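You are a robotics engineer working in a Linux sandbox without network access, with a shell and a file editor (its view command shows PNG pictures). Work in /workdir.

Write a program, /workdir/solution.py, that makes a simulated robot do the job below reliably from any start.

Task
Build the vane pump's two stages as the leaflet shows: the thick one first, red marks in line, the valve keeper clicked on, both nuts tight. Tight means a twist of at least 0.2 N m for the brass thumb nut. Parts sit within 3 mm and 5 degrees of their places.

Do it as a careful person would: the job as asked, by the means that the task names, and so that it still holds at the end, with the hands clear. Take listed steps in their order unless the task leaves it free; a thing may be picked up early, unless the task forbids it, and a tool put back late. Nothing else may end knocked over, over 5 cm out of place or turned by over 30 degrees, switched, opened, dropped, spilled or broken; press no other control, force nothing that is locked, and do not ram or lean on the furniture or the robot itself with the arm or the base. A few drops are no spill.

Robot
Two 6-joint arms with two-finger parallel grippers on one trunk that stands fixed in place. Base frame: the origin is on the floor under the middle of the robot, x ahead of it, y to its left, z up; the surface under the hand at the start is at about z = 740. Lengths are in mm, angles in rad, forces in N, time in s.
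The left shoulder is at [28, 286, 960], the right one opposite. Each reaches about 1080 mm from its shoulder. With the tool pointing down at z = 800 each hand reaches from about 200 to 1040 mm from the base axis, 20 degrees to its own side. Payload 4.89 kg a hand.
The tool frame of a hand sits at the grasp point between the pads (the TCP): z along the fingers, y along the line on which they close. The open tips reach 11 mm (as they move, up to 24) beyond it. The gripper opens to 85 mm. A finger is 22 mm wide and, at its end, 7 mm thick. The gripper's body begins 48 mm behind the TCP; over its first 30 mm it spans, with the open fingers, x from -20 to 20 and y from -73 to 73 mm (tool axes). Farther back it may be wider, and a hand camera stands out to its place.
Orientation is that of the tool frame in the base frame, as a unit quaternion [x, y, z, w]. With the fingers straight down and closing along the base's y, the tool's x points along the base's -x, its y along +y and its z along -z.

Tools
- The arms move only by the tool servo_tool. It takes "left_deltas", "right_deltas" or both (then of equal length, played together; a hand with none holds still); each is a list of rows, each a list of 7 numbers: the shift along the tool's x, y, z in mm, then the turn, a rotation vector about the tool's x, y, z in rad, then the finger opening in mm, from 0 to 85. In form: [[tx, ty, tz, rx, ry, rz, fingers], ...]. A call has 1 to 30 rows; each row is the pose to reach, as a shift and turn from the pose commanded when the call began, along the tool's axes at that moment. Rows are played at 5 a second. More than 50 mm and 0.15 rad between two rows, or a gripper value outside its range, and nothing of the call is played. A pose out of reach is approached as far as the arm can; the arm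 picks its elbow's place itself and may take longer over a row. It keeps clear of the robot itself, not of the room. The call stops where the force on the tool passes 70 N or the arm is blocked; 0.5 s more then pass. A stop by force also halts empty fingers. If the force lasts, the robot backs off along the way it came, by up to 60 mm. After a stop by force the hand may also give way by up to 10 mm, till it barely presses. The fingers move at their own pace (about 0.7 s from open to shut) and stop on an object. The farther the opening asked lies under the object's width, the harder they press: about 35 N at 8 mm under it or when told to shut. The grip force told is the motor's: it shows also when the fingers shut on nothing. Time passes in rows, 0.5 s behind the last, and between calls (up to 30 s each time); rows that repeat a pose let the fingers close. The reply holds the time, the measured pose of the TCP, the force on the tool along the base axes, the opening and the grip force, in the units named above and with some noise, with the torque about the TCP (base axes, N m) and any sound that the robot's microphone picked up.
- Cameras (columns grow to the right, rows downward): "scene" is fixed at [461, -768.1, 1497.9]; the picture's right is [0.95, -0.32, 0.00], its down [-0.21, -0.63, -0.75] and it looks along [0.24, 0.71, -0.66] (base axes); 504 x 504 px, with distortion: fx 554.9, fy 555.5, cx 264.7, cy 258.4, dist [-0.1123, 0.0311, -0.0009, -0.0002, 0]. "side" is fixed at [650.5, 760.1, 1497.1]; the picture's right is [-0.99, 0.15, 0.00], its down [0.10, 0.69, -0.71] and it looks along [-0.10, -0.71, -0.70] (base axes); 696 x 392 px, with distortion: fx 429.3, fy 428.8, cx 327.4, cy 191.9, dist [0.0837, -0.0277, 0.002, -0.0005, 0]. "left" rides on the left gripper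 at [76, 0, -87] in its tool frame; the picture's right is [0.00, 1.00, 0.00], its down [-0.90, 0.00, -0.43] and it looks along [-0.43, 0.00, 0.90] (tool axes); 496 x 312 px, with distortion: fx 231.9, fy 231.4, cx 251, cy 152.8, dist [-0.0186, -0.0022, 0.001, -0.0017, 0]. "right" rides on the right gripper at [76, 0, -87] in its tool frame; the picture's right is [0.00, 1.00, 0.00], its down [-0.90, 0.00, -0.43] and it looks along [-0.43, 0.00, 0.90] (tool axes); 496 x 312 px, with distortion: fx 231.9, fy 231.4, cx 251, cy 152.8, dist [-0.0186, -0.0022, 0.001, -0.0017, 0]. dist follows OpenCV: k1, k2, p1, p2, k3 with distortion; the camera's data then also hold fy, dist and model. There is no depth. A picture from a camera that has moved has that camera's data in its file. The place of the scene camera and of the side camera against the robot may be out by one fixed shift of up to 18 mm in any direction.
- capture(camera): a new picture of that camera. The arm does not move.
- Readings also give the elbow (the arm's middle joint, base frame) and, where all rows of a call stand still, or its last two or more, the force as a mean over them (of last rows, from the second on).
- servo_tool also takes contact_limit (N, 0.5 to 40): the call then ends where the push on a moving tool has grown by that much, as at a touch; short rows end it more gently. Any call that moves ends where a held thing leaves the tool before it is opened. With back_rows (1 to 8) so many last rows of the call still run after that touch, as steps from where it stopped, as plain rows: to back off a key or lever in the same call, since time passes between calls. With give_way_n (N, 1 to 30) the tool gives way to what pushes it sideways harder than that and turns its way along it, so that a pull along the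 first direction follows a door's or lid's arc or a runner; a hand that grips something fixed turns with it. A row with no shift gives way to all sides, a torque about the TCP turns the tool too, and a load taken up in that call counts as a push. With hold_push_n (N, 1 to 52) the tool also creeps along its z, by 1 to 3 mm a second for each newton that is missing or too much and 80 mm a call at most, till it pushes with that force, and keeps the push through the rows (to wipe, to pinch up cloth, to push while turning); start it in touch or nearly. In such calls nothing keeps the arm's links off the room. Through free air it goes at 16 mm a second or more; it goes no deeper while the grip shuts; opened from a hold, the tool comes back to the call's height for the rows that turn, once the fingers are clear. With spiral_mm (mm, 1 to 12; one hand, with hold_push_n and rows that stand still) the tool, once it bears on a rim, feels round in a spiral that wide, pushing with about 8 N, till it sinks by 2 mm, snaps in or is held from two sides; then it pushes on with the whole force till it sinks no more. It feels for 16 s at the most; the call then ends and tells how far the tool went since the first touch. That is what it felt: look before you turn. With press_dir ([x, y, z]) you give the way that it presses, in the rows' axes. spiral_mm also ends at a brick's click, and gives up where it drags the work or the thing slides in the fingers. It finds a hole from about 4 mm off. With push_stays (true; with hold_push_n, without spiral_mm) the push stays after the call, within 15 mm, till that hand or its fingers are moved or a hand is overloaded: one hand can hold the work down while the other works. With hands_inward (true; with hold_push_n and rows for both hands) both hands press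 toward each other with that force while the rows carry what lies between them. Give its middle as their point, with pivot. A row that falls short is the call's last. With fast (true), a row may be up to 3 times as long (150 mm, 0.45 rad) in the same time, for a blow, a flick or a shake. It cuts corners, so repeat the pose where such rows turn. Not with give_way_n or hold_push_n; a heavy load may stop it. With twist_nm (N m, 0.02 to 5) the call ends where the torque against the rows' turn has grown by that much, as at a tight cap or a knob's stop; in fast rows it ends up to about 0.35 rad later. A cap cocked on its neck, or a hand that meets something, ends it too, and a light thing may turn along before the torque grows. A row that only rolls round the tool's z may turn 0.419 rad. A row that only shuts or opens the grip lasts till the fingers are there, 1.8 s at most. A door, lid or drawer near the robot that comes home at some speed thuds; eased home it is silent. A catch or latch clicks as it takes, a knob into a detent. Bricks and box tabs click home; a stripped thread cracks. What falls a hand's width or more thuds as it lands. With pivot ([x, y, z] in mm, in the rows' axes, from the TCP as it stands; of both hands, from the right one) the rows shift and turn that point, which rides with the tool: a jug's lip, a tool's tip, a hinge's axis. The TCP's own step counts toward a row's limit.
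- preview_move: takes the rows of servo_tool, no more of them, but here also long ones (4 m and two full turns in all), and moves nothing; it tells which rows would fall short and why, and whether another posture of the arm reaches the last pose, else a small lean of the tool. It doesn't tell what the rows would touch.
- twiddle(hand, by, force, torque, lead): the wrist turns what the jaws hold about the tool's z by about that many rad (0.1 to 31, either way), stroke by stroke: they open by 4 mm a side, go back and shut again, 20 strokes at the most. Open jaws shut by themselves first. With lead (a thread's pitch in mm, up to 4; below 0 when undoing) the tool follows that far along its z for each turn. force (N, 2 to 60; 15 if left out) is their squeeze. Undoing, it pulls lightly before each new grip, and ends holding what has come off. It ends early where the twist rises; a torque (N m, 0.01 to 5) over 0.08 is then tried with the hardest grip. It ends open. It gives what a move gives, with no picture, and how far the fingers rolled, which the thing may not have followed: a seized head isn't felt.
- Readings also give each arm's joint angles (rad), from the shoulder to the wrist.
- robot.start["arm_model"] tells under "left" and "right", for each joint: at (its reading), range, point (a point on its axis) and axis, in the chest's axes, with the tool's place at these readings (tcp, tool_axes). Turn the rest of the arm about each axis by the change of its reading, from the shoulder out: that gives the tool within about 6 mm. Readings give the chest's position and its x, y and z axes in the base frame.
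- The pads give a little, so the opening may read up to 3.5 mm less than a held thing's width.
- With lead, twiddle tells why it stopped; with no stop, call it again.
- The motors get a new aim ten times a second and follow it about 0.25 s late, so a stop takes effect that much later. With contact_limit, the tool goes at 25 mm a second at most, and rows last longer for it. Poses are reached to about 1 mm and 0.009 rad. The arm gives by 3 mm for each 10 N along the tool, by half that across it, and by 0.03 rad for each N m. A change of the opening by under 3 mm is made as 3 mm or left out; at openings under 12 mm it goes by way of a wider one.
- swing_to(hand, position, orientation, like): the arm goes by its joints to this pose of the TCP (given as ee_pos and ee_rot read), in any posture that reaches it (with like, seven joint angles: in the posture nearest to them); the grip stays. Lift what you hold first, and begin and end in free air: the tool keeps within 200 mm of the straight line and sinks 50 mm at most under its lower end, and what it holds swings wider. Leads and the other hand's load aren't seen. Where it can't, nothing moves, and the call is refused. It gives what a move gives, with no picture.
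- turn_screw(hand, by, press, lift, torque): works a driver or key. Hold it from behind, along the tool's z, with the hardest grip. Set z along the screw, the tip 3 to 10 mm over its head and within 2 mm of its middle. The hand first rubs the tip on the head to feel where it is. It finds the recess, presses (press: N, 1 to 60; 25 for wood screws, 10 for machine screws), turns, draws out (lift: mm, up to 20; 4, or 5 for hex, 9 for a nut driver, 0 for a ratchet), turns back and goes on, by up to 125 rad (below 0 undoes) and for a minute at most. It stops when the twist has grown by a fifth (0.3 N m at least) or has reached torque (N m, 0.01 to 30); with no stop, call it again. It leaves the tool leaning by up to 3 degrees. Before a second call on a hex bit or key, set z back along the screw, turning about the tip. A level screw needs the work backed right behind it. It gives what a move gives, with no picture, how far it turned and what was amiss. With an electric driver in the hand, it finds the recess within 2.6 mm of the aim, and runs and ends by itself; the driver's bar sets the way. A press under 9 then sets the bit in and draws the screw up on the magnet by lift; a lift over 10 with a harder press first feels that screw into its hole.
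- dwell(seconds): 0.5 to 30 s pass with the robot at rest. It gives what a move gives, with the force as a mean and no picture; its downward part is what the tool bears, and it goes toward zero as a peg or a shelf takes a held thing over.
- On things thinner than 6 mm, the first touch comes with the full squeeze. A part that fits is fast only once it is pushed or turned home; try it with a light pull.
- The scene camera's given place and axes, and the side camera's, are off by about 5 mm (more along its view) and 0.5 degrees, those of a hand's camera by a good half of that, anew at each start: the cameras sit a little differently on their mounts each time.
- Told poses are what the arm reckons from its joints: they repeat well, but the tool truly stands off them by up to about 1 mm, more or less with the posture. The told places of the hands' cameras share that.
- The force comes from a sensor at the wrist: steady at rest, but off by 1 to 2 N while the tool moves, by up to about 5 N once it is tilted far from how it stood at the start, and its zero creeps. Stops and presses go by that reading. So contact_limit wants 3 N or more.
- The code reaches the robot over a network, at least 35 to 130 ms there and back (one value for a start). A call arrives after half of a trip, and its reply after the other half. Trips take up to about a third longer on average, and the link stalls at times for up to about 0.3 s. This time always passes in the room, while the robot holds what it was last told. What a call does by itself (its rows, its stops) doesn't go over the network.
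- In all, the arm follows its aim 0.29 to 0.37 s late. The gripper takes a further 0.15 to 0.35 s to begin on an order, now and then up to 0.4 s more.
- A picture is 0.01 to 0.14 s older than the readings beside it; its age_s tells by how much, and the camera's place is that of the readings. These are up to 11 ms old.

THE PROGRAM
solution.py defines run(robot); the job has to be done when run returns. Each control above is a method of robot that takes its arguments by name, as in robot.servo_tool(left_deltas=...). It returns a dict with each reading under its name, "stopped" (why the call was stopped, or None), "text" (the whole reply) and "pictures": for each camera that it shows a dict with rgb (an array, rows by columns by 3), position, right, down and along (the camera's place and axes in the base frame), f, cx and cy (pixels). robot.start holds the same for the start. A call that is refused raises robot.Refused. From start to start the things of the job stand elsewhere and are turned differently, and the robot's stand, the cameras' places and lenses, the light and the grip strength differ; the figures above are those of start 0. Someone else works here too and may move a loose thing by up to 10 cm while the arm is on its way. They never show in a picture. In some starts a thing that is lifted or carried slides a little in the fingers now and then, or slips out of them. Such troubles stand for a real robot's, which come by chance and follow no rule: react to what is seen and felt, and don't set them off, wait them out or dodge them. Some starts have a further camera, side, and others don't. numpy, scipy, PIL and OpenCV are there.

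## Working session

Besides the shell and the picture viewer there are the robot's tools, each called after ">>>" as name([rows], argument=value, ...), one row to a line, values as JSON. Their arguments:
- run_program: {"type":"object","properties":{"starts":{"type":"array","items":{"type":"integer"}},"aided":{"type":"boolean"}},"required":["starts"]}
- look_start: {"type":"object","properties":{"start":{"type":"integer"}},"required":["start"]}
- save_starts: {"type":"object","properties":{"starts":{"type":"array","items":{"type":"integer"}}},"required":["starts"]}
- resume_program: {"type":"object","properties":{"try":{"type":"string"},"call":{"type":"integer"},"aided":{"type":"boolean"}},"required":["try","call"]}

Start 0 reads:
time: 0.0
left_ee_pos: [535.5, 166.8, 1046.9]
left_ee_rot: [0.0, 1.0, -0.001, 0.001]
left_ft_force: [0.0, 0.0, 0.0]
left_moment: [0.0, 0.0, 0.0]
left_grip_width: 85.1
left_finger_force: 0.0
left_joint angles: [0.237, 0.096, 0.0, 1.717, 1.815, 1.571, 0.237]
left_elbow: [98.2, 404.0, 1382.9]
right_ee_pos: [508.7, -234.9, 1061.3]
right_ee_rot: [-0.001, 1.0, 0.002, 0.0]
right_ft_force: [0.0, 0.0, 0.0]
right_moment: [0.0, 0.0, 0.0]
right_grip_width: 85.1
right_finger_force: 0.2
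right_joint angles: [0.11, -0.042, 0.0, 1.822, 1.782, 1.567, 0.108]
right_elbow: [42.0, -415.0, 1385.1]
chest position: [0.1, 0.1, 960.0]
chest axes: [[1.0, 0.0, 0.0], [0.0, 1.0, 0.0], [0.0, 0.0, 1.0]]
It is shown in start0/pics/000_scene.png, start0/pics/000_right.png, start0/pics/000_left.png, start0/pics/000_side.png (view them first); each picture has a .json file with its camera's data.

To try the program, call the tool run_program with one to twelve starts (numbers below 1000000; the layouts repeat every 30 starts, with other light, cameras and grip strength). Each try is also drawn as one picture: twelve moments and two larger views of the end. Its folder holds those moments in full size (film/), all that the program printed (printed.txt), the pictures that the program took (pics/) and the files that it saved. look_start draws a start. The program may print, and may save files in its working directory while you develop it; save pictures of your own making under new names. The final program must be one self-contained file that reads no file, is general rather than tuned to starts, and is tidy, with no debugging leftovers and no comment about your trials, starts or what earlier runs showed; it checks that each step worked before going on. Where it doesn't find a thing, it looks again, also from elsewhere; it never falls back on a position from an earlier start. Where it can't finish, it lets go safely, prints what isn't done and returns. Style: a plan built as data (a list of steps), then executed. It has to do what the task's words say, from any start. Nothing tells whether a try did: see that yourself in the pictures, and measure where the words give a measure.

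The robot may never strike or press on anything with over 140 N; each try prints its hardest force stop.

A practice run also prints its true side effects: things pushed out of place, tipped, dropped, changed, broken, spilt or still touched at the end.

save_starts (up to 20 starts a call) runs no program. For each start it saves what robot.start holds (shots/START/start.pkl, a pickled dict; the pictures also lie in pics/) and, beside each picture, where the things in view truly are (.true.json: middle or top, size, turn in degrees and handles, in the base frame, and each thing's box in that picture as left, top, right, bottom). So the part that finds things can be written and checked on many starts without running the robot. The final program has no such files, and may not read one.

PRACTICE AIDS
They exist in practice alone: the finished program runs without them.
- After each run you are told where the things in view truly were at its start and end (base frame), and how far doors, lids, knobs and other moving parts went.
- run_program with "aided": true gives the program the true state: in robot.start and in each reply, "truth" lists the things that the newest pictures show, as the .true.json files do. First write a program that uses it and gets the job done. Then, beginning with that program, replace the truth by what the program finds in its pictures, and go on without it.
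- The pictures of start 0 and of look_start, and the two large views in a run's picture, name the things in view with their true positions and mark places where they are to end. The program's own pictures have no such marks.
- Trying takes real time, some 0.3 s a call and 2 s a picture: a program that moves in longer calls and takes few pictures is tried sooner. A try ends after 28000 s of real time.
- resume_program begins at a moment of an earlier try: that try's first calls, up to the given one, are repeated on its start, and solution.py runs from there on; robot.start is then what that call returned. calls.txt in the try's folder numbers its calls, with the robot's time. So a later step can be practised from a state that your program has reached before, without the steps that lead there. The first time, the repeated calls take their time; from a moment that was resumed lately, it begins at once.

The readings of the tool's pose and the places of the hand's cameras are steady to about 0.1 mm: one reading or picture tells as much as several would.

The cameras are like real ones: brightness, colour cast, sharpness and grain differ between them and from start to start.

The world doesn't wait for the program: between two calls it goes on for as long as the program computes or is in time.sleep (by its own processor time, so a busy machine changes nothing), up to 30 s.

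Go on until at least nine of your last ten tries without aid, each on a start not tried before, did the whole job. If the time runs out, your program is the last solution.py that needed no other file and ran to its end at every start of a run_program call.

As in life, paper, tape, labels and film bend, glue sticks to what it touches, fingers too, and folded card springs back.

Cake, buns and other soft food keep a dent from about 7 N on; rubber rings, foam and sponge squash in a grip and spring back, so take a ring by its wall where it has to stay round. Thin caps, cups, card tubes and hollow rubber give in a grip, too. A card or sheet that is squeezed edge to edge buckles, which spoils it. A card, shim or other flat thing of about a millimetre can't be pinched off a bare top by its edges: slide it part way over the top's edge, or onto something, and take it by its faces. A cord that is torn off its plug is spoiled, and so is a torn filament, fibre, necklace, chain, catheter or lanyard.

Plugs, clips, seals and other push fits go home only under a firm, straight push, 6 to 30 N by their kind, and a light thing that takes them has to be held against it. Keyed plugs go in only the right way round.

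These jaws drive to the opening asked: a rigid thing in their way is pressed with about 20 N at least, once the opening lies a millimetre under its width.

```bash
cd /workdir; ls -laR . | head -60; cat start0/pics/*.json | head -200
```

```text
.:
total 16
drwxr-xr-x  4 agent agent 4096 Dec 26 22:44 .
drwxr-xr-x 22 root  root  4096 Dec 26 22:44 ..
drwxr-xr-x  2 agent agent 4096 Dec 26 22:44 pics
drwxr-xr-x  3 agent agent 4096 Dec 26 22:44 start0

./pics:
total 8
drwxr-xr-x 2 agent agent 4096 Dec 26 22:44 .
drwxr-xr-x 4 agent agent 4096 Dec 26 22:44 ..

./start0:
total 12
drwxr-xr-x 3 agent agent 4096 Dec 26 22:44 .
drwxr-xr-x 4 agent agent 4096 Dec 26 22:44 ..
drwxr-xr-x 2 agent agent 4096 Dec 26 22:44 pics

./start0/pics:
total 1220
drwxr-xr-x 2 agent agent   4096 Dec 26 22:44 .
drwxr-xr-x 3 agent agent   4096 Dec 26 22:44 ..
-rw-r--r-- 1 agent agent    274 Jan  1  1970 000_left.json
-rw-r--r-- 1 agent agent 225831 Jan  1  1970 000_left.png
-rw-r--r-- 1 agent agent    273 Jan  1  1970 000_right.json
-rw-r--r-- 1 agent agent 191417 Jan  1  1970 000_right.png
-rw-r--r-- 1 agent agent    276 Jan  1  1970 000_scene.json
-rw-r--r-- 1 agent agent 428234 Jan  1  1970 000_scene.png
-rw-r--r-- 1 agent agent    273 Jan  1  1970 000_side.json
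-rw-r--r-- 1 agent agent 370201 Jan  1  1970 000_side.png
{"position": [459.8, 166.6, 1134.1], "right": [0.0019, 1.0, -0.0012], "down": [0.9014, -0.0011, 0.4331], "along": [0.4331, -0.0019, -0.9014], "f": 231.9, "cx": 251.0, "cy": 152.8, "fy": 231.4, "dist": [-0.0186, -0.0022, 0.001, -0.0017, 0], "model": "radial", "age_s": 0.014}{"position": [432.1, -236.1, 1148.9], "right": [0.0005, 1.0, 0.0027], "down": [0.9017, -0.0016, 0.4323], "along": [0.4324, 0.0023, -0.9017], "f": 231.9, "cx": 251.0, "cy": 152.8, "fy": 231.4, "dist": [-0.0186, -0.0022, 0.001, -0.0017, 0], "model": "radial", "age_s": 0.047}{"position": [461.0, -768.1, 1497.9], "right": [0.9472, -0.3206, 0.0], "down": [-0.2132, -0.6297, -0.747], "along": [0.2395, 0.7075, -0.6648], "f": 554.9, "cx": 264.7, "cy": 258.4, "fy": 555.5, "dist": [-0.1123, 0.0311, -0.0009, -0.0002, 0], "model": "radial", "age_s": 0.048}{"position": [650.5, 760.1, 1497.1], "right": [-0.9894, 0.1452, 0.0], "down": [0.1017, 0.6932, -0.7135], "along": [-0.1036, -0.706, -0.7006], "f": 429.3, "cx": 327.4, "cy": 191.9, "fy": 428.8, "dist": [0.0837, -0.0277, 0.002, -0.0005, 0], "model": "radial", "age_s": 0.033}
```

View /workdir/start0/pics/000_scene.png

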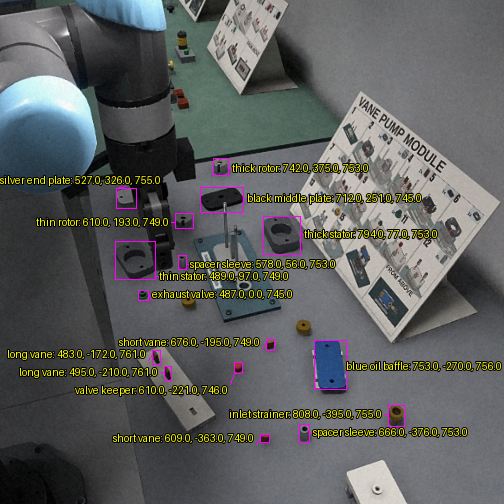

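View /workdir/start0/pics/000_right.png

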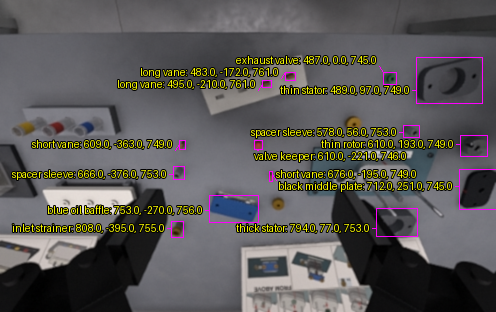

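View /workdir/start0/pics/000_left.png

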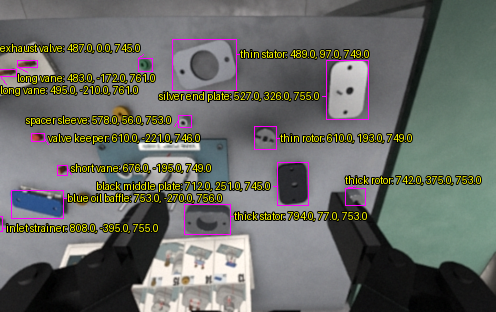

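View /workdir/start0/pics/000_side.png

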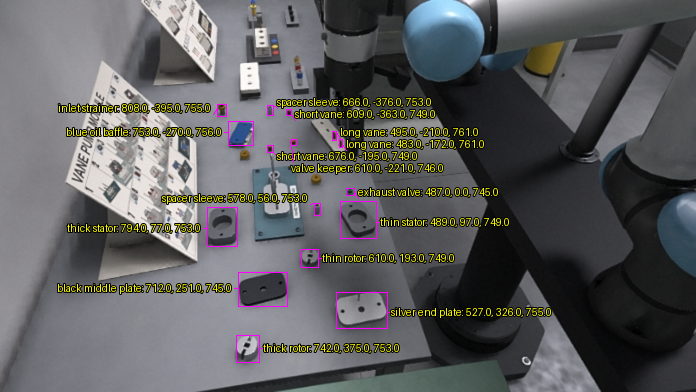

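>>> save_starts(starts=[0,1,2,3,4,5,6,7,8,9,10,11,12,13,14,15,16,17,18,19])

```text
shots/0: start.pkl, pics/000_scene.true.json, pics/000_right.true.json, pics/000_left.true.json, pics/000_side.true.json
shots/1: start.pkl, pics/000_scene.true.json, pics/000_right.true.json, pics/000_left.true.json, pics/000_side.true.json
shots/2: start.pkl, pics/000_scene.true.json, pics/000_right.true.json, pics/000_left.true.json, pics/000_side.true.json
shots/3: start.pkl, pics/000_scene.true.json, pics/000_right.true.json, pics/000_left.true.json, pics/000_side.true.json
shots/4: start.pkl, pics/000_scene.true.json, pics/000_right.true.json, pics/000_left.true.json, pics/000_side.true.json
shots/5: start.pkl, pics/000_scene.true.json, pics/000_right.true.json, pics/000_left.true.json, pics/000_side.true.json
shots/6: start.pkl, pics/000_scene.true.json, pics/000_right.true.json, pics/000_left.true.json, pics/000_side.true.json
shots/7: start.pkl, pics/000_scene.true.json, pics/000_right.true.json, pics/000_left.true.json, pics/000_side.true.json
shots/8: start.pkl, pics/000_scene.true.json, pics/000_right.true.json, pics/000_left.true.json, pics/000_side.true.json
shots/9: start.pkl, pics/000_scene.true.json, pics/000_right.true.json, pics/000_left.true.json, pics/000_side.true.json
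shots/10: start.pkl, pics/000_scene.true.json, pics/000_right.true.json, pics/000_left.true.json, pics/000_side.true.json
shots/11: start.pkl, pics/000_scene.true.json, pics/000_right.true.json, pics/000_left.true.json, pics/000_side.true.json
shots/12: start.pkl, pics/000_scene.true.json, pics/000_right.true.json, pics/000_left.true.json, pics/000_side.true.json
shots/13: start.pkl, pics/000_scene.true.json, pics/000_right.true.json, pics/000_left.true.json, pics/000_side.true.json
shots/14: start.pkl, pics/000_scene.true.json, pics/000_right.true.json, pics/000_left.true.json, pics/000_side.true.json
shots/15: start.pkl, pics/000_scene.true.json, pics/000_right.true.json, pics/000_left.true.json, pics/000_side.true.json
shots/16: start.pkl, pics/000_scene.true.json, pics/000_right.true.json, pics/000_left.true.json, pics/000_side.true.json
shots/17: start.pkl, pics/000_scene.true.json, pics/000_right.true.json, pics/000_left.true.json, pics/000_side.true.json
shots/18: start.pkl, pics/000_scene.true.json, pics/000_right.true.json, pics/000_left.true.json, pics/000_side.true.json
shots/19: start.pkl, pics/000_scene.true.json, pics/000_right.true.json, pics/000_left.true.json, pics/000_side.true.json
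```

>>> look_start(start=1)

```text
time: 0.0
left_ee_pos: [598.8, 269.8, 1071.6]
left_ee_rot: [0.0, 1.0, 0.0, 0.0]
left_ft_force: [0.0, 0.0, 0.0]
left_moment: [0.0, 0.0, 0.0]
left_grip_width: 85.2
left_finger_force: 0.0
left_joint angles: [0.03, 0.134, 0.0, 1.611, 1.745, 1.571, 0.03]
left_elbow: [117.1, 411.1, 1381.0]
right_ee_pos: [516.6, -218.9, 1118.5]
right_ee_rot: [0.0, 1.0, 0.0, 0.0]
right_ft_force: [0.0, 0.0, 0.0]
right_moment: [0.0, 0.0, 0.0]
right_grip_width: 85.2
right_finger_force: 0.1
right_joint angles: [0.143, -0.024, 0.0, 1.658, 1.632, 1.571, 0.143]
right_elbow: [47.8, -415.0, 1384.9]
chest position: [0.0, -0.1, 959.9]
chest axes: [[1.0, 0.0, 0.0], [0.0, 1.0, 0.0], [0.0, 0.0, 1.0]]
pictures: runs/002_start1/pics/000_scene.png, runs/002_start1/pics/000_right.png, runs/002_start1/pics/000_left.png, runs/002_start1/pics/000_side.png
```

```bash
cd /workdir; ls shots/0 shots/0/pics; cat shots/0/pics/000_scene.true.json; echo; python -c "
import pickle
d=pickle.load(open('shots/0/start.pkl','rb'))
for k,v in d.items():
    if k!='pictures': print(k, v)
"; nproc; free -g; python -V; pip list 2>/dev/null
```

```text
shots/0:
pics
start.pkl

shots/0/pics:
000_left.json
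000_left.png
000_left.true.json
000_right.json
000_right.png
000_right.true.json
000_scene.json
000_scene.png
000_scene.true.json
000_side.json
000_side.png
000_side.true.json
{"time_s": 0.0, "things": [{"name": "thick stator", "centre": [794.0, 77.0, 753.0], "size": [92.0, 58.0, 26.0], "yaw": 89.0, "tilt": 0, "foot_top_z": [740.0, 766.0], "box": [263, 216, 300, 254]}, {"name": "thick rotor", "centre": [742.0, 375.0, 753.0], "size": [35.0, 35.0, 26.0], "yaw": -115.0, "tilt": 0, "foot_top_z": [740.0, 766.0], "box": [213, 158, 228, 175]}, {"name": "long vane", "centre": [483.0, -172.0, 761.0], "size": [12.0, 5.0, 25.0], "yaw": -73.0, "tilt": 0, "foot_top_z": [748.0, 773.0], "box": [152, 350, 160, 364]}, {"name": "long vane", "centre": [495.0, -210.0, 761.0], "size": [12.0, 5.0, 25.0], "yaw": -73.0, "tilt": 0, "foot_top_z": [748.0, 773.0], "box": [164, 366, 171, 380]}, {"name": "thin stator", "centre": [489.0, 97.0, 749.0], "size": [92.0, 58.0, 18.0], "yaw": 104.0, "tilt": 0, "foot_top_z": [740.0, 758.0], "box": [115, 241, 155, 279]}, {"name": "thin rotor", "centre": [610.0, 193.0, 749.0], "size": [35.0, 35.0, 18.0], "yaw": -106.0, "tilt": 0, "foot_top_z": [740.0, 758.0], "box": [175, 213, 193, 228]}, {"name": "short vane", "centre": [609.0, -363.0, 749.0], "size": [12.0, 5.0, 17.0], "yaw": -20.0, "tilt": 0, "foot_top_z": [740.0, 757.0], "box": [260, 434, 269, 442]}, {"name": "short vane", "centre": [676.0, -195.0, 749.0], "size": [12.0, 5.0, 17.0], "yaw": 0.0, "tilt": 0, "foot_top_z": [740.0, 757.0], "box": [266, 339, 274, 350]}, {"name": "black middle plate", "centre": [712.0, 251.0, 745.0], "size": [92.0, 58.0, 10.0], "yaw": 8.0, "tilt": 0, "foot_top_z": [740.0, 750.0], "box": [200, 187, 243, 212]}, {"name": "silver end plate", "centre": [527.0, 326.0, 755.0], "size": [92.0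, 58.0, 30.0], "yaw": 4.0, "tilt": 0, "foot_top_z": [740.0, 770.0], "box": [116, 188, 136, 208]}, {"name": "exhaust valve", "centre": [487.0, 0.0, 745.0], "size": [19.0, 19.0, 11.0], "yaw": 132.0, "tilt": 0, "foot_top_z": [740.0, 751.0], "box": [138, 290, 148, 300]}, {"name": "inlet strainer", "centre": [808.0, -395.0, 755.0], "size": [22.0, 21.0, 30.0], "yaw": 89.0, "tilt": 0, "foot_top_z": [740.0, 770.0], "box": [388, 405, 404, 426]}, {"name": "blue oil baffle", "centre": [753.0, -270.0, 756.0], "size": [98.0, 44.0, 4.0], "yaw": -108.0, "tilt": 0, "foot_top_z": [754.0, 758.0], "box": [314, 340, 346, 389]}, {"name": "spacer sleeve", "centre": [578.0, 56.0, 753.0], "size": [14.0, 14.0, 26.0], "yaw": -20.0, "tilt": 0, "foot_top_z": [740.0, 766.0], "box": [178, 255, 186, 269]}, {"name": "spacer sleeve", "centre": [666.0, -376.0, 753.0], "size": [14.0, 14.0, 26.0], "yaw": 99.0, "tilt": 0, "foot_top_z": [740.0, 766.0], "box": [299, 424, 309, 442]}, {"name": "valve keeper", "centre": [610.0, -221.0, 746.0], "size": [14.0, 14.0, 12.0], "yaw": 62.0, "tilt": 0, "foot_top_z": [740.0, 752.0], "box": [234, 362, 242, 373]}]}
stopped None
text time: 0.0
left_ee_pos: [535.5, 166.8, 1046.9]
left_ee_rot: [0.0, 1.0, -0.001, 0.001]
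left_ft_force: [0.0, 0.0, 0.0]
left_moment: [0.0, 0.0, 0.0]
left_grip_width: 85.1
left_finger_force: 0.0
left_joint angles: [0.237, 0.096, 0.0, 1.717, 1.815, 1.571, 0.237]
left_elbow: [98.2, 404.0, 1382.9]
right_ee_pos: [508.7, -234.9, 1061.3]
right_ee_rot: [-0.001, 1.0, 0.002, 0.0]
right_ft_force: [0.0, 0.0, 0.0]
right_moment: [0.0, 0.0, 0.0]
right_grip_width: 85.1
right_finger_force: 0.2
right_joint angles: [0.11, -0.042, 0.0, 1.822, 1.782, 1.567, 0.108]
right_elbow: [42.0, -415.0, 1385.1]
chest position: [0.1, 0.1, 960.0]
chest axes: [[1.0, 0.0, 0.0], [0.0, 1.0, 0.0], [0.0, 0.0, 1.0]]
time 0.0
left_ee_pos [535.5, 166.8, 1046.9]
left_ee_rot [0.0, 1.0, -0.001, 0.001]
left_ft_force [0.0, 0.0, 0.0]
left_moment [0.0, 0.0, 0.0]
left_grip_width 85.1
left_finger_force 0.0
left_joint angles [0.237, 0.096, 0.0, 1.717, 1.815, 1.571, 0.237]
left_elbow [98.2, 404.0, 1382.9]
right_ee_pos [508.7, -234.9, 1061.3]
right_ee_rot [-0.001, 1.0, 0.002, 0.0]
right_ft_force [0.0, 0.0, 0.0]
right_moment [0.0, 0.0, 0.0]
right_grip_width 85.1
right_finger_force 0.2
right_joint angles [0.11, -0.042, 0.0, 1.822, 1.782, 1.567, 0.108]
right_elbow [42.0, -415.0, 1385.1]
chest position [0.1, 0.1, 960.0]
chest axes [[1.0, 0.0, 0.0], [0.0, 1.0, 0.0], [0.0, 0.0, 1.0]]
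arm_model {'left': {'at': [0.23789, 0.09617, 0.0, 1.7174, 1.81532, 1.57027, 0.23789], 'range': [[-2.96706, 2.96706], [-1.65806, 1.95477], [0.0, 0.0], [0.03491, 2.86234], [-1.15192, 4.76475], [-2.96706, 2.96706], [-3.05433, 3.05433]], 'point': [[60.0, 420.0, 0.0], [27.5, 285.9, 0.0], [27.5, 285.9, 0.0], [98.0, 403.6, 423.0], [467.8, 313.9, 328.9], [437.9, 190.5, 328.9], [535.2, 166.9, 229.0]], 'axis': [[0.0, 0.0, -1.0], [0.2356, 0.9718, 0.0], [0.0, 0.0, 0.0], [0.2356, 0.9718, 0.0], [-0.2356, -0.9718, 0.0], [0.9718, -0.2356, 0.0019], [-0.0017, 0.001, 1.0]], 'slides': [False, False, False, False, False, False, False], 'tcp': [535.5, 166.7, 87.0], 'tool_axes': [[-1.0, 0.0, -0.0017], [0.0, 1.0, -0.001], [0.0017, -0.001, -1.0]]}, 'right': {'at': [0.10996, -0.04136, 0.0, 1.82143, 1.78111, 1.568, 0.10821], 'range': [[-2.96706, 2.96706], [-1.65806, 1.95477], [0.0, 0.0], [0.03491, 2.86234], [-1.15192, 4.76475], [-2.96706, 2.96706], [-3.05433, 3.05433]], 'point': [[60.0, -420.0, 0.0], [44.9, -282.8, 0.0], [44.9, -282.8, 0.0], [41.8, -415.0, 424.6], [422.9, -372.9, 343.2], [409.0, -246.7, 343.2], [508.4, -235.4, 243.3]], 'axis': [[0.0, 0.0, 1.0], [-0.1097, 0.994, 0.0], [0.0, 0.0, 0.0], [-0.1097, 0.994, 0.0], [0.1097, -0.994, 0.0], [-0.994, -0.1097, -0.0011], [0.0008, 0.0029, -1.0]], 'slides': [False, False, False, False, False, False, False], 'tcp': [508.6, -235.0, 101.3], 'tool_axes': [[-1.0, -0.0016, -0.0008], [-0.0016, 1.0, 0.0029], [0.0008, 0.0029, -1.0]]}}
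2
               total        used        free      shared  buff/cache   available
Mem:               3           0           3           0           0           3
Swap:              0           0           0
Python 3.13.15
```

View /workdir/runs/002_start1/pics/000_scene.png

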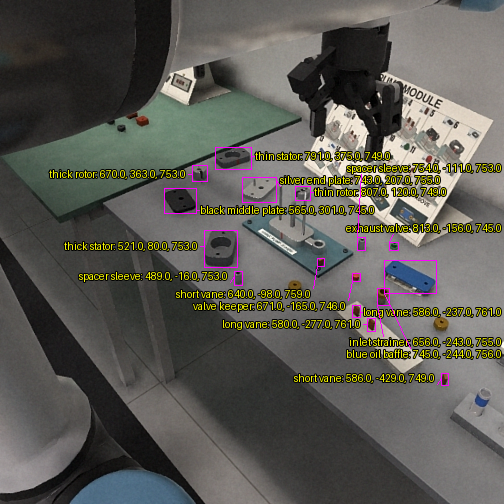

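```bash
cd /workdir; mkdir -p v; python -c "
import cv2
for c in ['scene','side','left','right']:
    im=cv2.imread(f'shots/0/pics/000_{c}.png'); s=2.5 if c!='side' else 2.2
    cv2.imwrite(f'v/{c}.png',cv2.resize(im,None,fx=s,fy=s,interpolation=cv2.INTER_CUBIC))
import json,glob
for i in range(20):
    T={}
    for f in glob.glob(f'shots/{i}/pics/*.true.json'):
        for t in json.load(open(f))['things']:
            T[(t['name'],tuple(t['centre']))]=t
    print(i,len(T),set(k[0] for k in T) if i==0 else '')
    if i<4:
      for k in sorted(T): print('   ',k,T[k]['yaw'],T[k]['tilt'],T[k]['size'], {a:b for a,b in T[k].items() if a not in ('name','centre','yaw','tilt','size','box')})
"
for i in 0 1 2 3 4 5 6 7 8 9; do cat shots/$i/pics/000_left.json; echo; cat shots/$i/pics/000_scene.json; echo; done
```

```text
0 16 {'thick rotor', 'silver end plate', 'blue oil baffle', 'thin stator', 'inlet strainer', 'exhaust valve', 'thick stator', 'black middle plate', 'valve keeper', 'short vane', 'long vane', 'spacer sleeve', 'thin rotor'}
    ('black middle plate', (712.0, 251.0, 745.0)) 8.0 0 [92.0, 58.0, 10.0] {'foot_top_z': [740.0, 750.0]}
    ('blue oil baffle', (753.0, -270.0, 756.0)) -108.0 0 [98.0, 44.0, 4.0] {'foot_top_z': [754.0, 758.0]}
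    ('exhaust valve', (487.0, 0.0, 745.0)) 132.0 0 [19.0, 19.0, 11.0] {'foot_top_z': [740.0, 751.0]}
    ('inlet strainer', (808.0, -395.0, 755.0)) 89.0 0 [22.0, 21.0, 30.0] {'foot_top_z': [740.0, 770.0]}
    ('long vane', (483.0, -172.0, 761.0)) -73.0 0 [12.0, 5.0, 25.0] {'foot_top_z': [748.0, 773.0]}
    ('long vane', (495.0, -210.0, 761.0)) -73.0 0 [12.0, 5.0, 25.0] {'foot_top_z': [748.0, 773.0]}
    ('short vane', (609.0, -363.0, 749.0)) -20.0 0 [12.0, 5.0, 17.0] {'foot_top_z': [740.0, 757.0]}
    ('short vane', (676.0, -195.0, 749.0)) 0.0 0 [12.0, 5.0, 17.0] {'foot_top_z': [740.0, 757.0]}
    ('silver end plate', (527.0, 326.0, 755.0)) 4.0 0 [92.0, 58.0, 30.0] {'foot_top_z': [740.0, 770.0]}
    ('spacer sleeve', (578.0, 56.0, 753.0)) -20.0 0 [14.0, 14.0, 26.0] {'foot_top_z': [740.0, 766.0]}
    ('spacer sleeve', (666.0, -376.0, 753.0)) 99.0 0 [14.0, 14.0, 26.0] {'foot_top_z': [740.0, 766.0]}
    ('thick rotor', (742.0, 375.0, 753.0)) -115.0 0 [35.0, 35.0, 26.0] {'foot_top_z': [740.0, 766.0]}
    ('thick stator', (794.0, 77.0, 753.0)) 89.0 0 [92.0, 58.0, 26.0] {'foot_top_z': [740.0, 766.0]}
    ('thin rotor', (610.0, 193.0, 749.0)) -106.0 0 [35.0, 35.0, 18.0] {'foot_top_z': [740.0, 758.0]}
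    ('thin stator', (489.0, 97.0, 749.0)) 104.0 0 [92.0, 58.0, 18.0] {'foot_top_z': [740.0, 758.0]}
    ('valve keeper', (610.0, -221.0, 746.0)) 62.0 0 [14.0, 14.0, 12.0] {'foot_top_z': [740.0, 752.0]}
1 16 
    ('black middle plate', (565.0, 301.0, 745.0)) -105.0 0 [92.0, 58.0, 10.0] {'foot_top_z': [740.0, 750.0]}
    ('blue oil baffle', (745.0, -244.0, 756.0)) -84.0 0 [98.0, 44.0, 4.0] {'foot_top_z': [754.0, 758.0]}
    ('exhaust valve', (813.0, -156.0, 745.0)) 43.0 0 [19.0, 19.0, 11.0] {'foot_top_z': [740.0, 751.0]}
    ('inlet strainer', (656.0, -243.0, 755.0)) -133.0 0 [22.0, 21.0, 30.0] {'foot_top_z': [740.0, 770.0]}
    ('long vane', (580.0, -277.0, 761.0)) -98.0 0 [12.0, 5.0, 25.0] {'foot_top_z': [748.0, 773.0]}
    ('long vane', (586.0, -237.0, 761.0)) -98.0 0 [12.0, 5.0, 25.0] {'foot_top_z': [748.0, 773.0]}
    ('short vane', (586.0, -429.0, 749.0)) -133.0 0 [12.0, 5.0, 17.0] {'foot_top_z': [740.0, 757.0]}
    ('short vane', (640.0, -98.0, 759.0)) 170.0 0 [12.0, 5.0, 17.0] {'foot_top_z': [750.0, 767.0]}
    ('silver end plate', (743.0, 207.0, 755.0)) -163.0 0 [92.0, 58.0, 30.0] {'foot_top_z': [740.0, 770.0]}
    ('spacer sleeve', (489.0, -16.0, 753.0)) 29.0 0 [14.0, 14.0, 26.0] {'foot_top_z': [740.0, 766.0]}
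    ('spacer sleeve', (754.0, -111.0, 753.0)) -63.0 0 [14.0, 14.0, 26.0] {'foot_top_z': [740.0, 766.0]}
    ('thick rotor', (670.0, 363.0, 753.0)) -107.0 0 [35.0, 35.0, 26.0] {'foot_top_z': [740.0, 766.0]}
    ('thick stator', (521.0, 80.0, 753.0)) -138.0 0 [92.0, 58.0, 26.0] {'foot_top_z': [740.0, 766.0]}
    ('thin rotor', (807.0, 120.0, 749.0)) -11.0 0 [35.0, 35.0, 18.0] {'foot_top_z': [740.0, 758.0]}
    ('thin stator', (791.0, 375.0, 749.0)) -9.0 0 [92.0, 58.0, 18.0] {'foot_top_z': [740.0, 758.0]}
    ('valve keeper', (671.0, -165.0, 746.0)) 98.0 0 [14.0, 14.0, 12.0] {'foot_top_z': [740.0, 752.0]}
2 16 
    ('black middle plate', (563.0, 311.0, 745.0)) -57.0 0 [92.0, 58.0, 10.0] {'foot_top_z': [740.0, 750.0]}
    ('blue oil baffle', (787.0, -175.0, 756.0)) -74.0 0 [98.0, 44.0, 4.0] {'foot_top_z': [754.0, 758.0]}
    ('exhaust valve', (615.0, 116.0, 745.0)) -155.0 0 [19.0, 19.0, 11.0] {'foot_top_z': [740.0, 751.0]}
    ('inlet strainer', (829.0, 8.0, 755.0)) -97.0 0 [22.0, 21.0, 30.0] {'foot_top_z': [740.0, 770.0]}
    ('long vane', (579.0, -30.0, 761.0)) -108.0 0 [12.0, 5.0, 25.0] {'foot_top_z': [748.0, 773.0]}
    ('long vane', (592.0, 8.0, 761.0)) -108.0 0 [12.0, 5.0, 25.0] {'foot_top_z': [748.0, 773.0]}
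    ('short vane', (547.0, 109.0, 749.0)) 21.0 0 [12.0, 5.0, 17.0] {'foot_top_z': [740.0, 757.0]}
    ('short vane', (831.0, -79.0, 749.0)) -31.0 0 [12.0, 5.0, 17.0] {'foot_top_z': [740.0, 757.0]}
    ('silver end plate', (682.0, 474.0, 755.0)) -162.0 0 [92.0, 58.0, 30.0] {'foot_top_z': [740.0, 770.0]}
    ('spacer sleeve', (541.0, 203.0, 753.0)) 118.0 0 [14.0, 14.0, 26.0] {'foot_top_z': [740.0, 766.0]}
    ('spacer sleeve', (754.0, -70.0, 753.0)) -104.0 0 [14.0, 14.0, 26.0] {'foot_top_z': [740.0, 766.0]}
    ('thick rotor', (619.0, 172.0, 753.0)) -92.0 0 [35.0, 35.0, 26.0] {'foot_top_z': [740.0, 766.0]}
    ('thick stator', (723.0, 300.0, 753.0)) -45.0 0 [92.0, 58.0, 26.0] {'foot_top_z': [740.0, 766.0]}
    ('thin rotor', (909.0, 398.0, 749.0)) 112.0 0 [35.0, 35.0, 18.0] {'foot_top_z': [740.0, 758.0]}
    ('thin stator', (556.0, 448.0, 749.0)) -164.0 0 [92.0, 58.0, 18.0] {'foot_top_z': [740.0, 758.0]}
    ('valve keeper', (719.0, -274.0, 746.0)) -105.0 0 [14.0, 14.0, 12.0] {'foot_top_z': [740.0, 752.0]}
3 16 
    ('black middle plate', (434.0, 311.0, 745.0)) 153.0 0 [92.0, 58.0, 10.0] {'foot_top_z': [740.0, 750.0]}
    ('blue oil baffle', (658.0, -153.0, 756.0)) -81.0 0 [98.0, 44.0, 4.0] {'foot_top_z': [754.0, 758.0]}
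    ('exhaust valve', (655.0, -269.0, 745.0)) 172.0 0 [19.0, 19.0, 11.0] {'foot_top_z': [740.0, 751.0]}
    ('inlet strainer', (588.0, -98.0, 755.0)) 42.0 0 [22.0, 21.0, 30.0] {'foot_top_z': [740.0, 770.0]}
    ('long vane', (530.0, -173.0, 761.0)) -90.0 0 [12.0, 5.0, 25.0] {'foot_top_z': [748.0, 773.0]}
    ('long vane', (530.0, -133.0, 761.0)) -90.0 0 [12.0, 5.0, 25.0] {'foot_top_z': [748.0, 773.0]}
    ('short vane', (488.0, -64.0, 749.0)) 4.0 0 [12.0, 5.0, 17.0] {'foot_top_z': [740.0, 757.0]}
    ('short vane', (618.0, -371.0, 749.0)) -169.0 0 [12.0, 5.0, 17.0] {'foot_top_z': [740.0, 757.0]}
    ('silver end plate', (756.0, 341.0, 755.0)) 159.0 0 [92.0, 58.0, 30.0] {'foot_top_z': [740.0, 770.0]}
    ('spacer sleeve', (403.0, 23.0, 753.0)) -25.0 0 [14.0, 14.0, 26.0] {'foot_top_z': [740.0, 766.0]}
    ('spacer sleeve', (717.0, -53.0, 753.0)) -87.0 0 [14.0, 14.0, 26.0] {'foot_top_z': [740.0, 766.0]}
    ('thick rotor', (462.0, 152.0, 753.0)) 92.0 0 [35.0, 35.0, 26.0] {'foot_top_z': [740.0, 766.0]}
    ('thick stator', (558.0, 277.0, 753.0)) -138.0 0 [92.0, 58.0, 26.0] {'foot_top_z': [740.0, 766.0]}
    ('thin rotor', (509.0, 1.0, 749.0)) 61.0 0 [35.0, 35.0, 18.0] {'foot_top_z': [740.0, 758.0]}
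    ('thin stator', (590.0, 412.0, 749.0)) -156.0 0 [92.0, 58.0, 18.0] {'foot_top_z': [740.0, 758.0]}
    ('valve keeper', (570.0, -358.0, 746.0)) 42.0 0 [14.0, 14.0, 12.0] {'foot_top_z': [740.0, 752.0]}
4 16 
5 16 
6 16 
7 16 
8 16 
9 16 
10 16 
11 16 
12 16 
13 16 
14 16 
15 16 
16 16 
17 16 
18 16 
19 16 
{"position": [459.8, 166.6, 1134.1], "right": [0.0019, 1.0, -0.0012], "down": [0.9014, -0.0011, 0.4331], "along": [0.4331, -0.0019, -0.9014], "f": 231.9, "cx": 251.0, "cy": 152.8, "fy": 231.4, "dist": [-0.0186, -0.0022, 0.001, -0.0017, 0], "model": "radial", "age_s": 0.014}
{"position": [461.0, -768.1, 1497.9], "right": [0.9472, -0.3206, 0.0], "down": [-0.2132, -0.6297, -0.747], "along": [0.2395, 0.7075, -0.6648], "f": 554.9, "cx": 264.7, "cy": 258.4, "fy": 555.5, "dist": [-0.1123, 0.0311, -0.0009, -0.0002, 0], "model": "radial", "age_s": 0.048}
{"position": [521.6, 269.6, 1158.7], "right": [0.001, 1.0, 0.0005], "down": [0.9026, -0.0011, 0.4305], "along": [0.4305, 0.0, -0.9026], "f": 231.9, "cx": 251.0, "cy": 152.8, "fy": 231.4, "dist": [-0.0186, -0.0022, 0.001, -0.0017, 0], "model": "radial", "age_s": 0.121}
{"position": [50.3, -588.2, 1419.1], "right": [0.7444, -0.6678, 0.0], "down": [-0.4294, -0.4786, -0.7659], "along": [0.5114, 0.5701, -0.643], "f": 491.6, "cx": 264.7, "cy": 258.4, "fy": 492.2, "dist": [-0.1123, 0.0311, -0.0009, -0.0002, 0], "model": "radial", "age_s": 0.109}
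{"position": [554.0, 392.0, 1173.3], "right": [-0.0011, 1.0, -0.0004], "down": [0.9024, 0.0012, 0.4309], "along": [0.4309, 0.0001, -0.9024], "f": 231.9, "cx": 251.0, "cy": 152.8, "fy": 231.4, "dist": [-0.0186, -0.0022, 0.001, -0.0017, 0], "model": "radial", "age_s": 0.023}
{"position": [853.3, -401.4, 1663.4], "right": [0.9554, 0.2952, 0.0], "down": [0.2473, -0.8004, -0.5461], "along": [-0.1612, 0.5218, -0.8377], "f": 435.2, "cx": 264.7, "cy": 258.4, "fy": 435.8, "dist": [-0.1123, 0.0311, -0.0009, -0.0002, 0], "model": "radial", "age_s": 0.024}
{"position": [546.4, 316.8, 1209.5], "right": [-0.0014, 1.0, -0.001], "down": [0.9022, 0.0017, 0.4312], "along": [0.4312, -0.0003, -0.9022], "f": 231.9, "cx": 251.0, "cy": 152.8, "fy": 231.4, "dist": [-0.0186, -0.0022, 0.001, -0.0017, 0], "model": "radial", "age_s": 0.114}
{"position": [120.2, 688.0, 1434.1], "right": [-0.7847, -0.6199, 0.0], "down": [-0.3871, 0.49, -0.781], "along": [0.4842, -0.6129, -0.6245], "f": 521.4, "cx": 264.7, "cy": 258.4, "fy": 522.1, "dist": [-0.1123, 0.0311, -0.0009, -0.0002, 0], "model": "radial", "age_s": 0.115}
{"position": [541.7, 503.6, 1187.2], "right": [0.0023, 1.0, -0.0004], "down": [0.9036, -0.0019, 0.4283], "along": [0.4283, -0.0013, -0.9036], "f": 231.9, "cx": 251.0, "cy": 152.8, "fy": 231.4, "dist": [-0.0186, -0.0022, 0.001, -0.0017, 0], "model": "radial", "age_s": 0.026}
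{"position": [269.4, -633.3, 1487.6], "right": [0.8636, -0.5042, 0.0], "down": [-0.3224, -0.5522, -0.7689], "along": [0.3877, 0.664, -0.6394], "f": 579.1, "cx": 264.7, "cy": 258.4, "fy": 579.8, "dist": [-0.1123, 0.0311, -0.0009, -0.0002, 0], "model": "radial", "age_s": 0.066}
{"position": [466.9, 268.2, 1228.6], "right": [0.0041, 1.0, -0.0028], "down": [0.9021, -0.0025, 0.4315], "along": [0.4315, -0.0043, -0.9021], "f": 231.9, "cx": 251.0, "cy": 152.8, "fy": 231.4, "dist": [-0.0186, -0.0022, 0.001, -0.0017, 0], "model": "radial", "age_s": 0.03}
{"position": [292.9, 975.2, 1694.4], "right": [-0.9755, -0.2198, 0.0], "down": [-0.157, 0.6971, -0.6996], "along": [0.1538, -0.6825, -0.7145], "f": 611.1, "cx": 264.7, "cy": 258.4, "fy": 611.9, "dist": [-0.1123, 0.0311, -0.0009, -0.0002, 0], "model": "radial", "age_s": 0.035}
{"position": [437.1, 305.2, 1186.6], "right": [0.0024, 1.0, -0.0005], "down": [0.9039, -0.0019, 0.4279], "along": [0.4279, -0.0015, -0.9039], "f": 231.9, "cx": 251.0, "cy": 152.8, "fy": 231.4, "dist": [-0.0186, -0.0022, 0.001, -0.0017, 0], "model": "radial", "age_s": 0.03}
{"position": [167.2, -926.5, 1624.7], "right": [0.902, -0.4317, 0.0], "down": [-0.284, -0.5935, -0.7531], "along": [0.3251, 0.6793, -0.6579], "f": 621.6, "cx": 264.7, "cy": 258.4, "fy": 622.4, "dist": [-0.1123, 0.0311, -0.0009, -0.0002, 0], "model": "radial", "age_s": 0.081}
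{"position": [512.5, 282.8, 1135.7], "right": [-0.0012, 1.0, 0.0005], "down": [0.9025, 0.0008, 0.4308], "along": [0.4308, 0.0009, -0.9025], "f": 231.9, "cx": 251.0, "cy": 152.8, "fy": 231.4, "dist": [-0.0186, -0.0022, 0.001, -0.0017, 0], "model": "radial", "age_s": 0.02}
{"position": [90.0, 587.5, 1386.5], "right": [-0.7097, -0.7045, 0.0], "down": [-0.4468, 0.4501, -0.7731], "along": [0.5447, -0.5487, -0.6342], "f": 483.1, "cx": 264.7, "cy": 258.4, "fy": 483.7, "dist": [-0.1123, 0.0311, -0.0009, -0.0002, 0], "model": "radial", "age_s": 0.11}
{"position": [438.4, 221.3, 1194.6], "right": [-0.0, 1.0, 0.0001], "down": [0.9028, 0.0, 0.43], "along": [0.43, 0.0001, -0.9028], "f": 231.9, "cx": 251.0, "cy": 152.8, "fy": 231.4, "dist": [-0.0186, -0.0022, 0.001, -0.0017, 0], "model": "radial", "age_s": 0.025}
{"position": [842.4, 408.8, 1675.3], "right": [-0.8838, 0.4678, 0.0], "down": [0.4096, 0.7739, -0.4831], "along": [-0.226, -0.4269, -0.8756], "f": 554.1, "cx": 264.7, "cy": 258.4, "fy": 554.8, "dist": [-0.1123, 0.0311, -0.0009, -0.0002, 0], "model": "radial", "age_s": 0.038}
{"position": [621.3, 384.8, 1132.3], "right": [-0.0007, 1.0, -0.0002], "down": [0.9023, 0.0007, 0.4311], "along": [0.4311, 0.0001, -0.9023], "f": 231.9, "cx": 251.0, "cy": 152.8, "fy": 231.4, "dist": [-0.0186, -0.0022, 0.001, -0.0017, 0], "model": "radial", "age_s": 0.017}
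{"position": [256.0, -710.6, 1408.0], "right": [0.9009, -0.434, 0.0], "down": [-0.26, -0.5397, -0.8007], "along": [0.3475, 0.7214, -0.599], "f": 507.7, "cx": 264.7, "cy": 258.4, "fy": 508.4, "dist": [-0.1123, 0.0311, -0.0009, -0.0002, 0], "model": "radial", "age_s": 0.088}
```

View /workdir/v/scene.png

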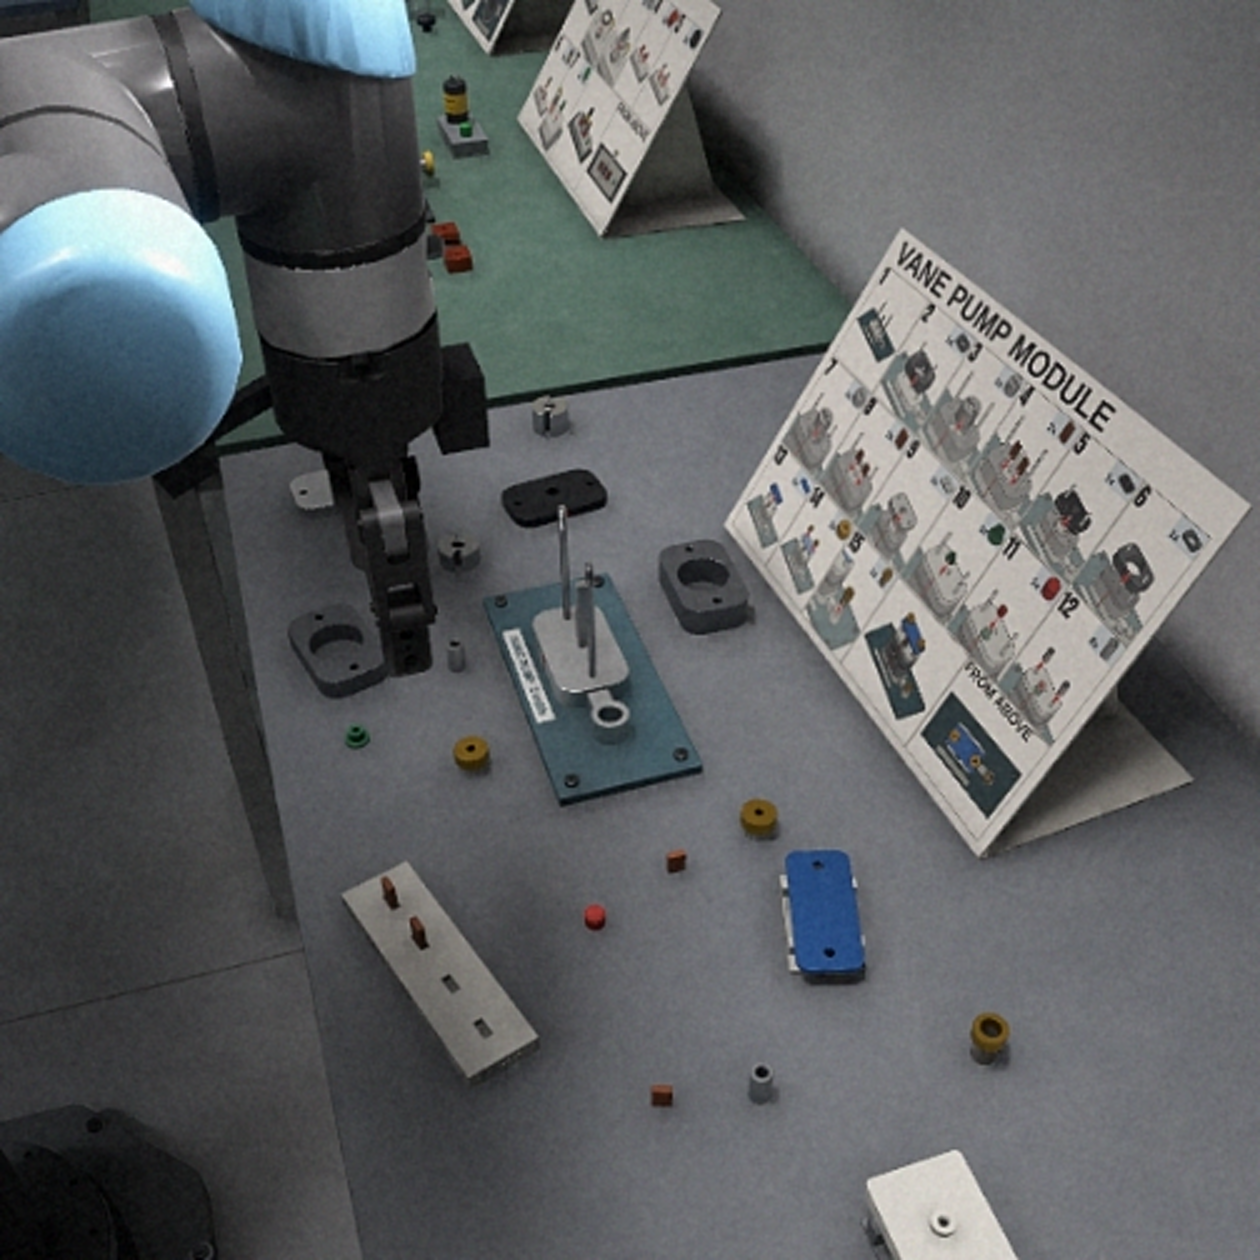

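```bash
cd /workdir; python -c "
import cv2,numpy as np
ims=[cv2.imread(f'shots/{i}/pics/000_scene.png') for i in range(20)]
for k in range(2):
    rows=[np.hstack(ims[k*9+r*3:k*9+r*3+3]) for r in range(3)]
    cv2.imwrite(f'v/sheet{k}.png',np.vstack(rows))
"
```

```text
(no output)
```

View /workdir/v/sheet0.png

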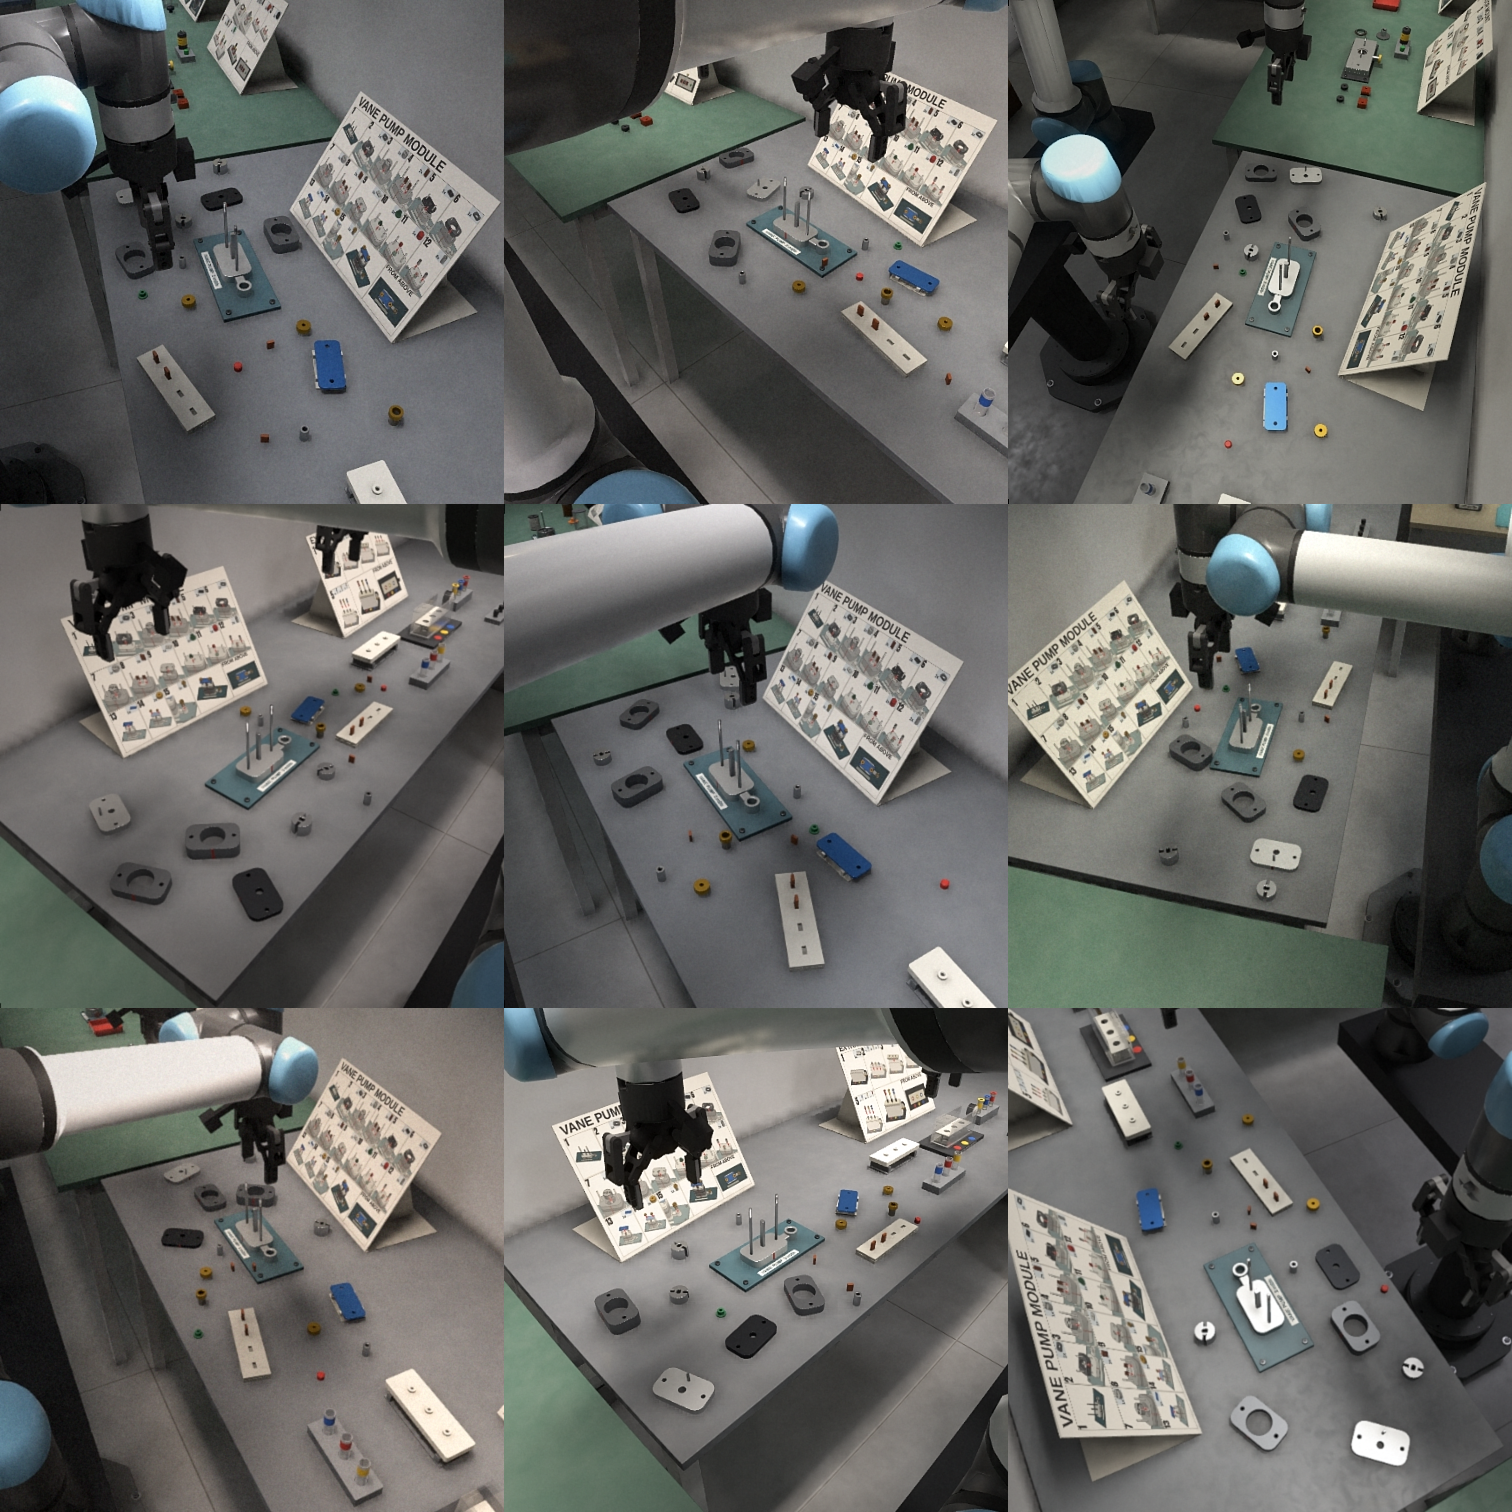

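>>> save_starts(starts=[20,21,22,23,24,25,26,27,28,29])

```text
shots/20: start.pkl, pics/000_scene.true.json, pics/000_right.true.json, pics/000_left.true.json, pics/000_side.true.json
shots/21: start.pkl, pics/000_scene.true.json, pics/000_right.true.json, pics/000_left.true.json, pics/000_side.true.json
shots/22: start.pkl, pics/000_scene.true.json, pics/000_right.true.json, pics/000_left.true.json, pics/000_side.true.json
shots/23: start.pkl, pics/000_scene.true.json, pics/000_right.true.json, pics/000_left.true.json, pics/000_side.true.json
shots/24: start.pkl, pics/000_scene.true.json, pics/000_right.true.json, pics/000_left.true.json, pics/000_side.true.json
shots/25: start.pkl, pics/000_scene.true.json, pics/000_right.true.json, pics/000_left.true.json, pics/000_side.true.json
shots/26: start.pkl, pics/000_scene.true.json, pics/000_right.true.json, pics/000_left.true.json, pics/000_side.true.json
shots/27: start.pkl, pics/000_scene.true.json, pics/000_right.true.json, pics/000_left.true.json, pics/000_side.true.json
shots/28: start.pkl, pics/000_scene.true.json, pics/000_right.true.json, pics/000_left.true.json, pics/000_side.true.json
shots/29: start.pkl, pics/000_scene.true.json, pics/000_right.true.json, pics/000_left.true.json, pics/000_side.true.json
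```

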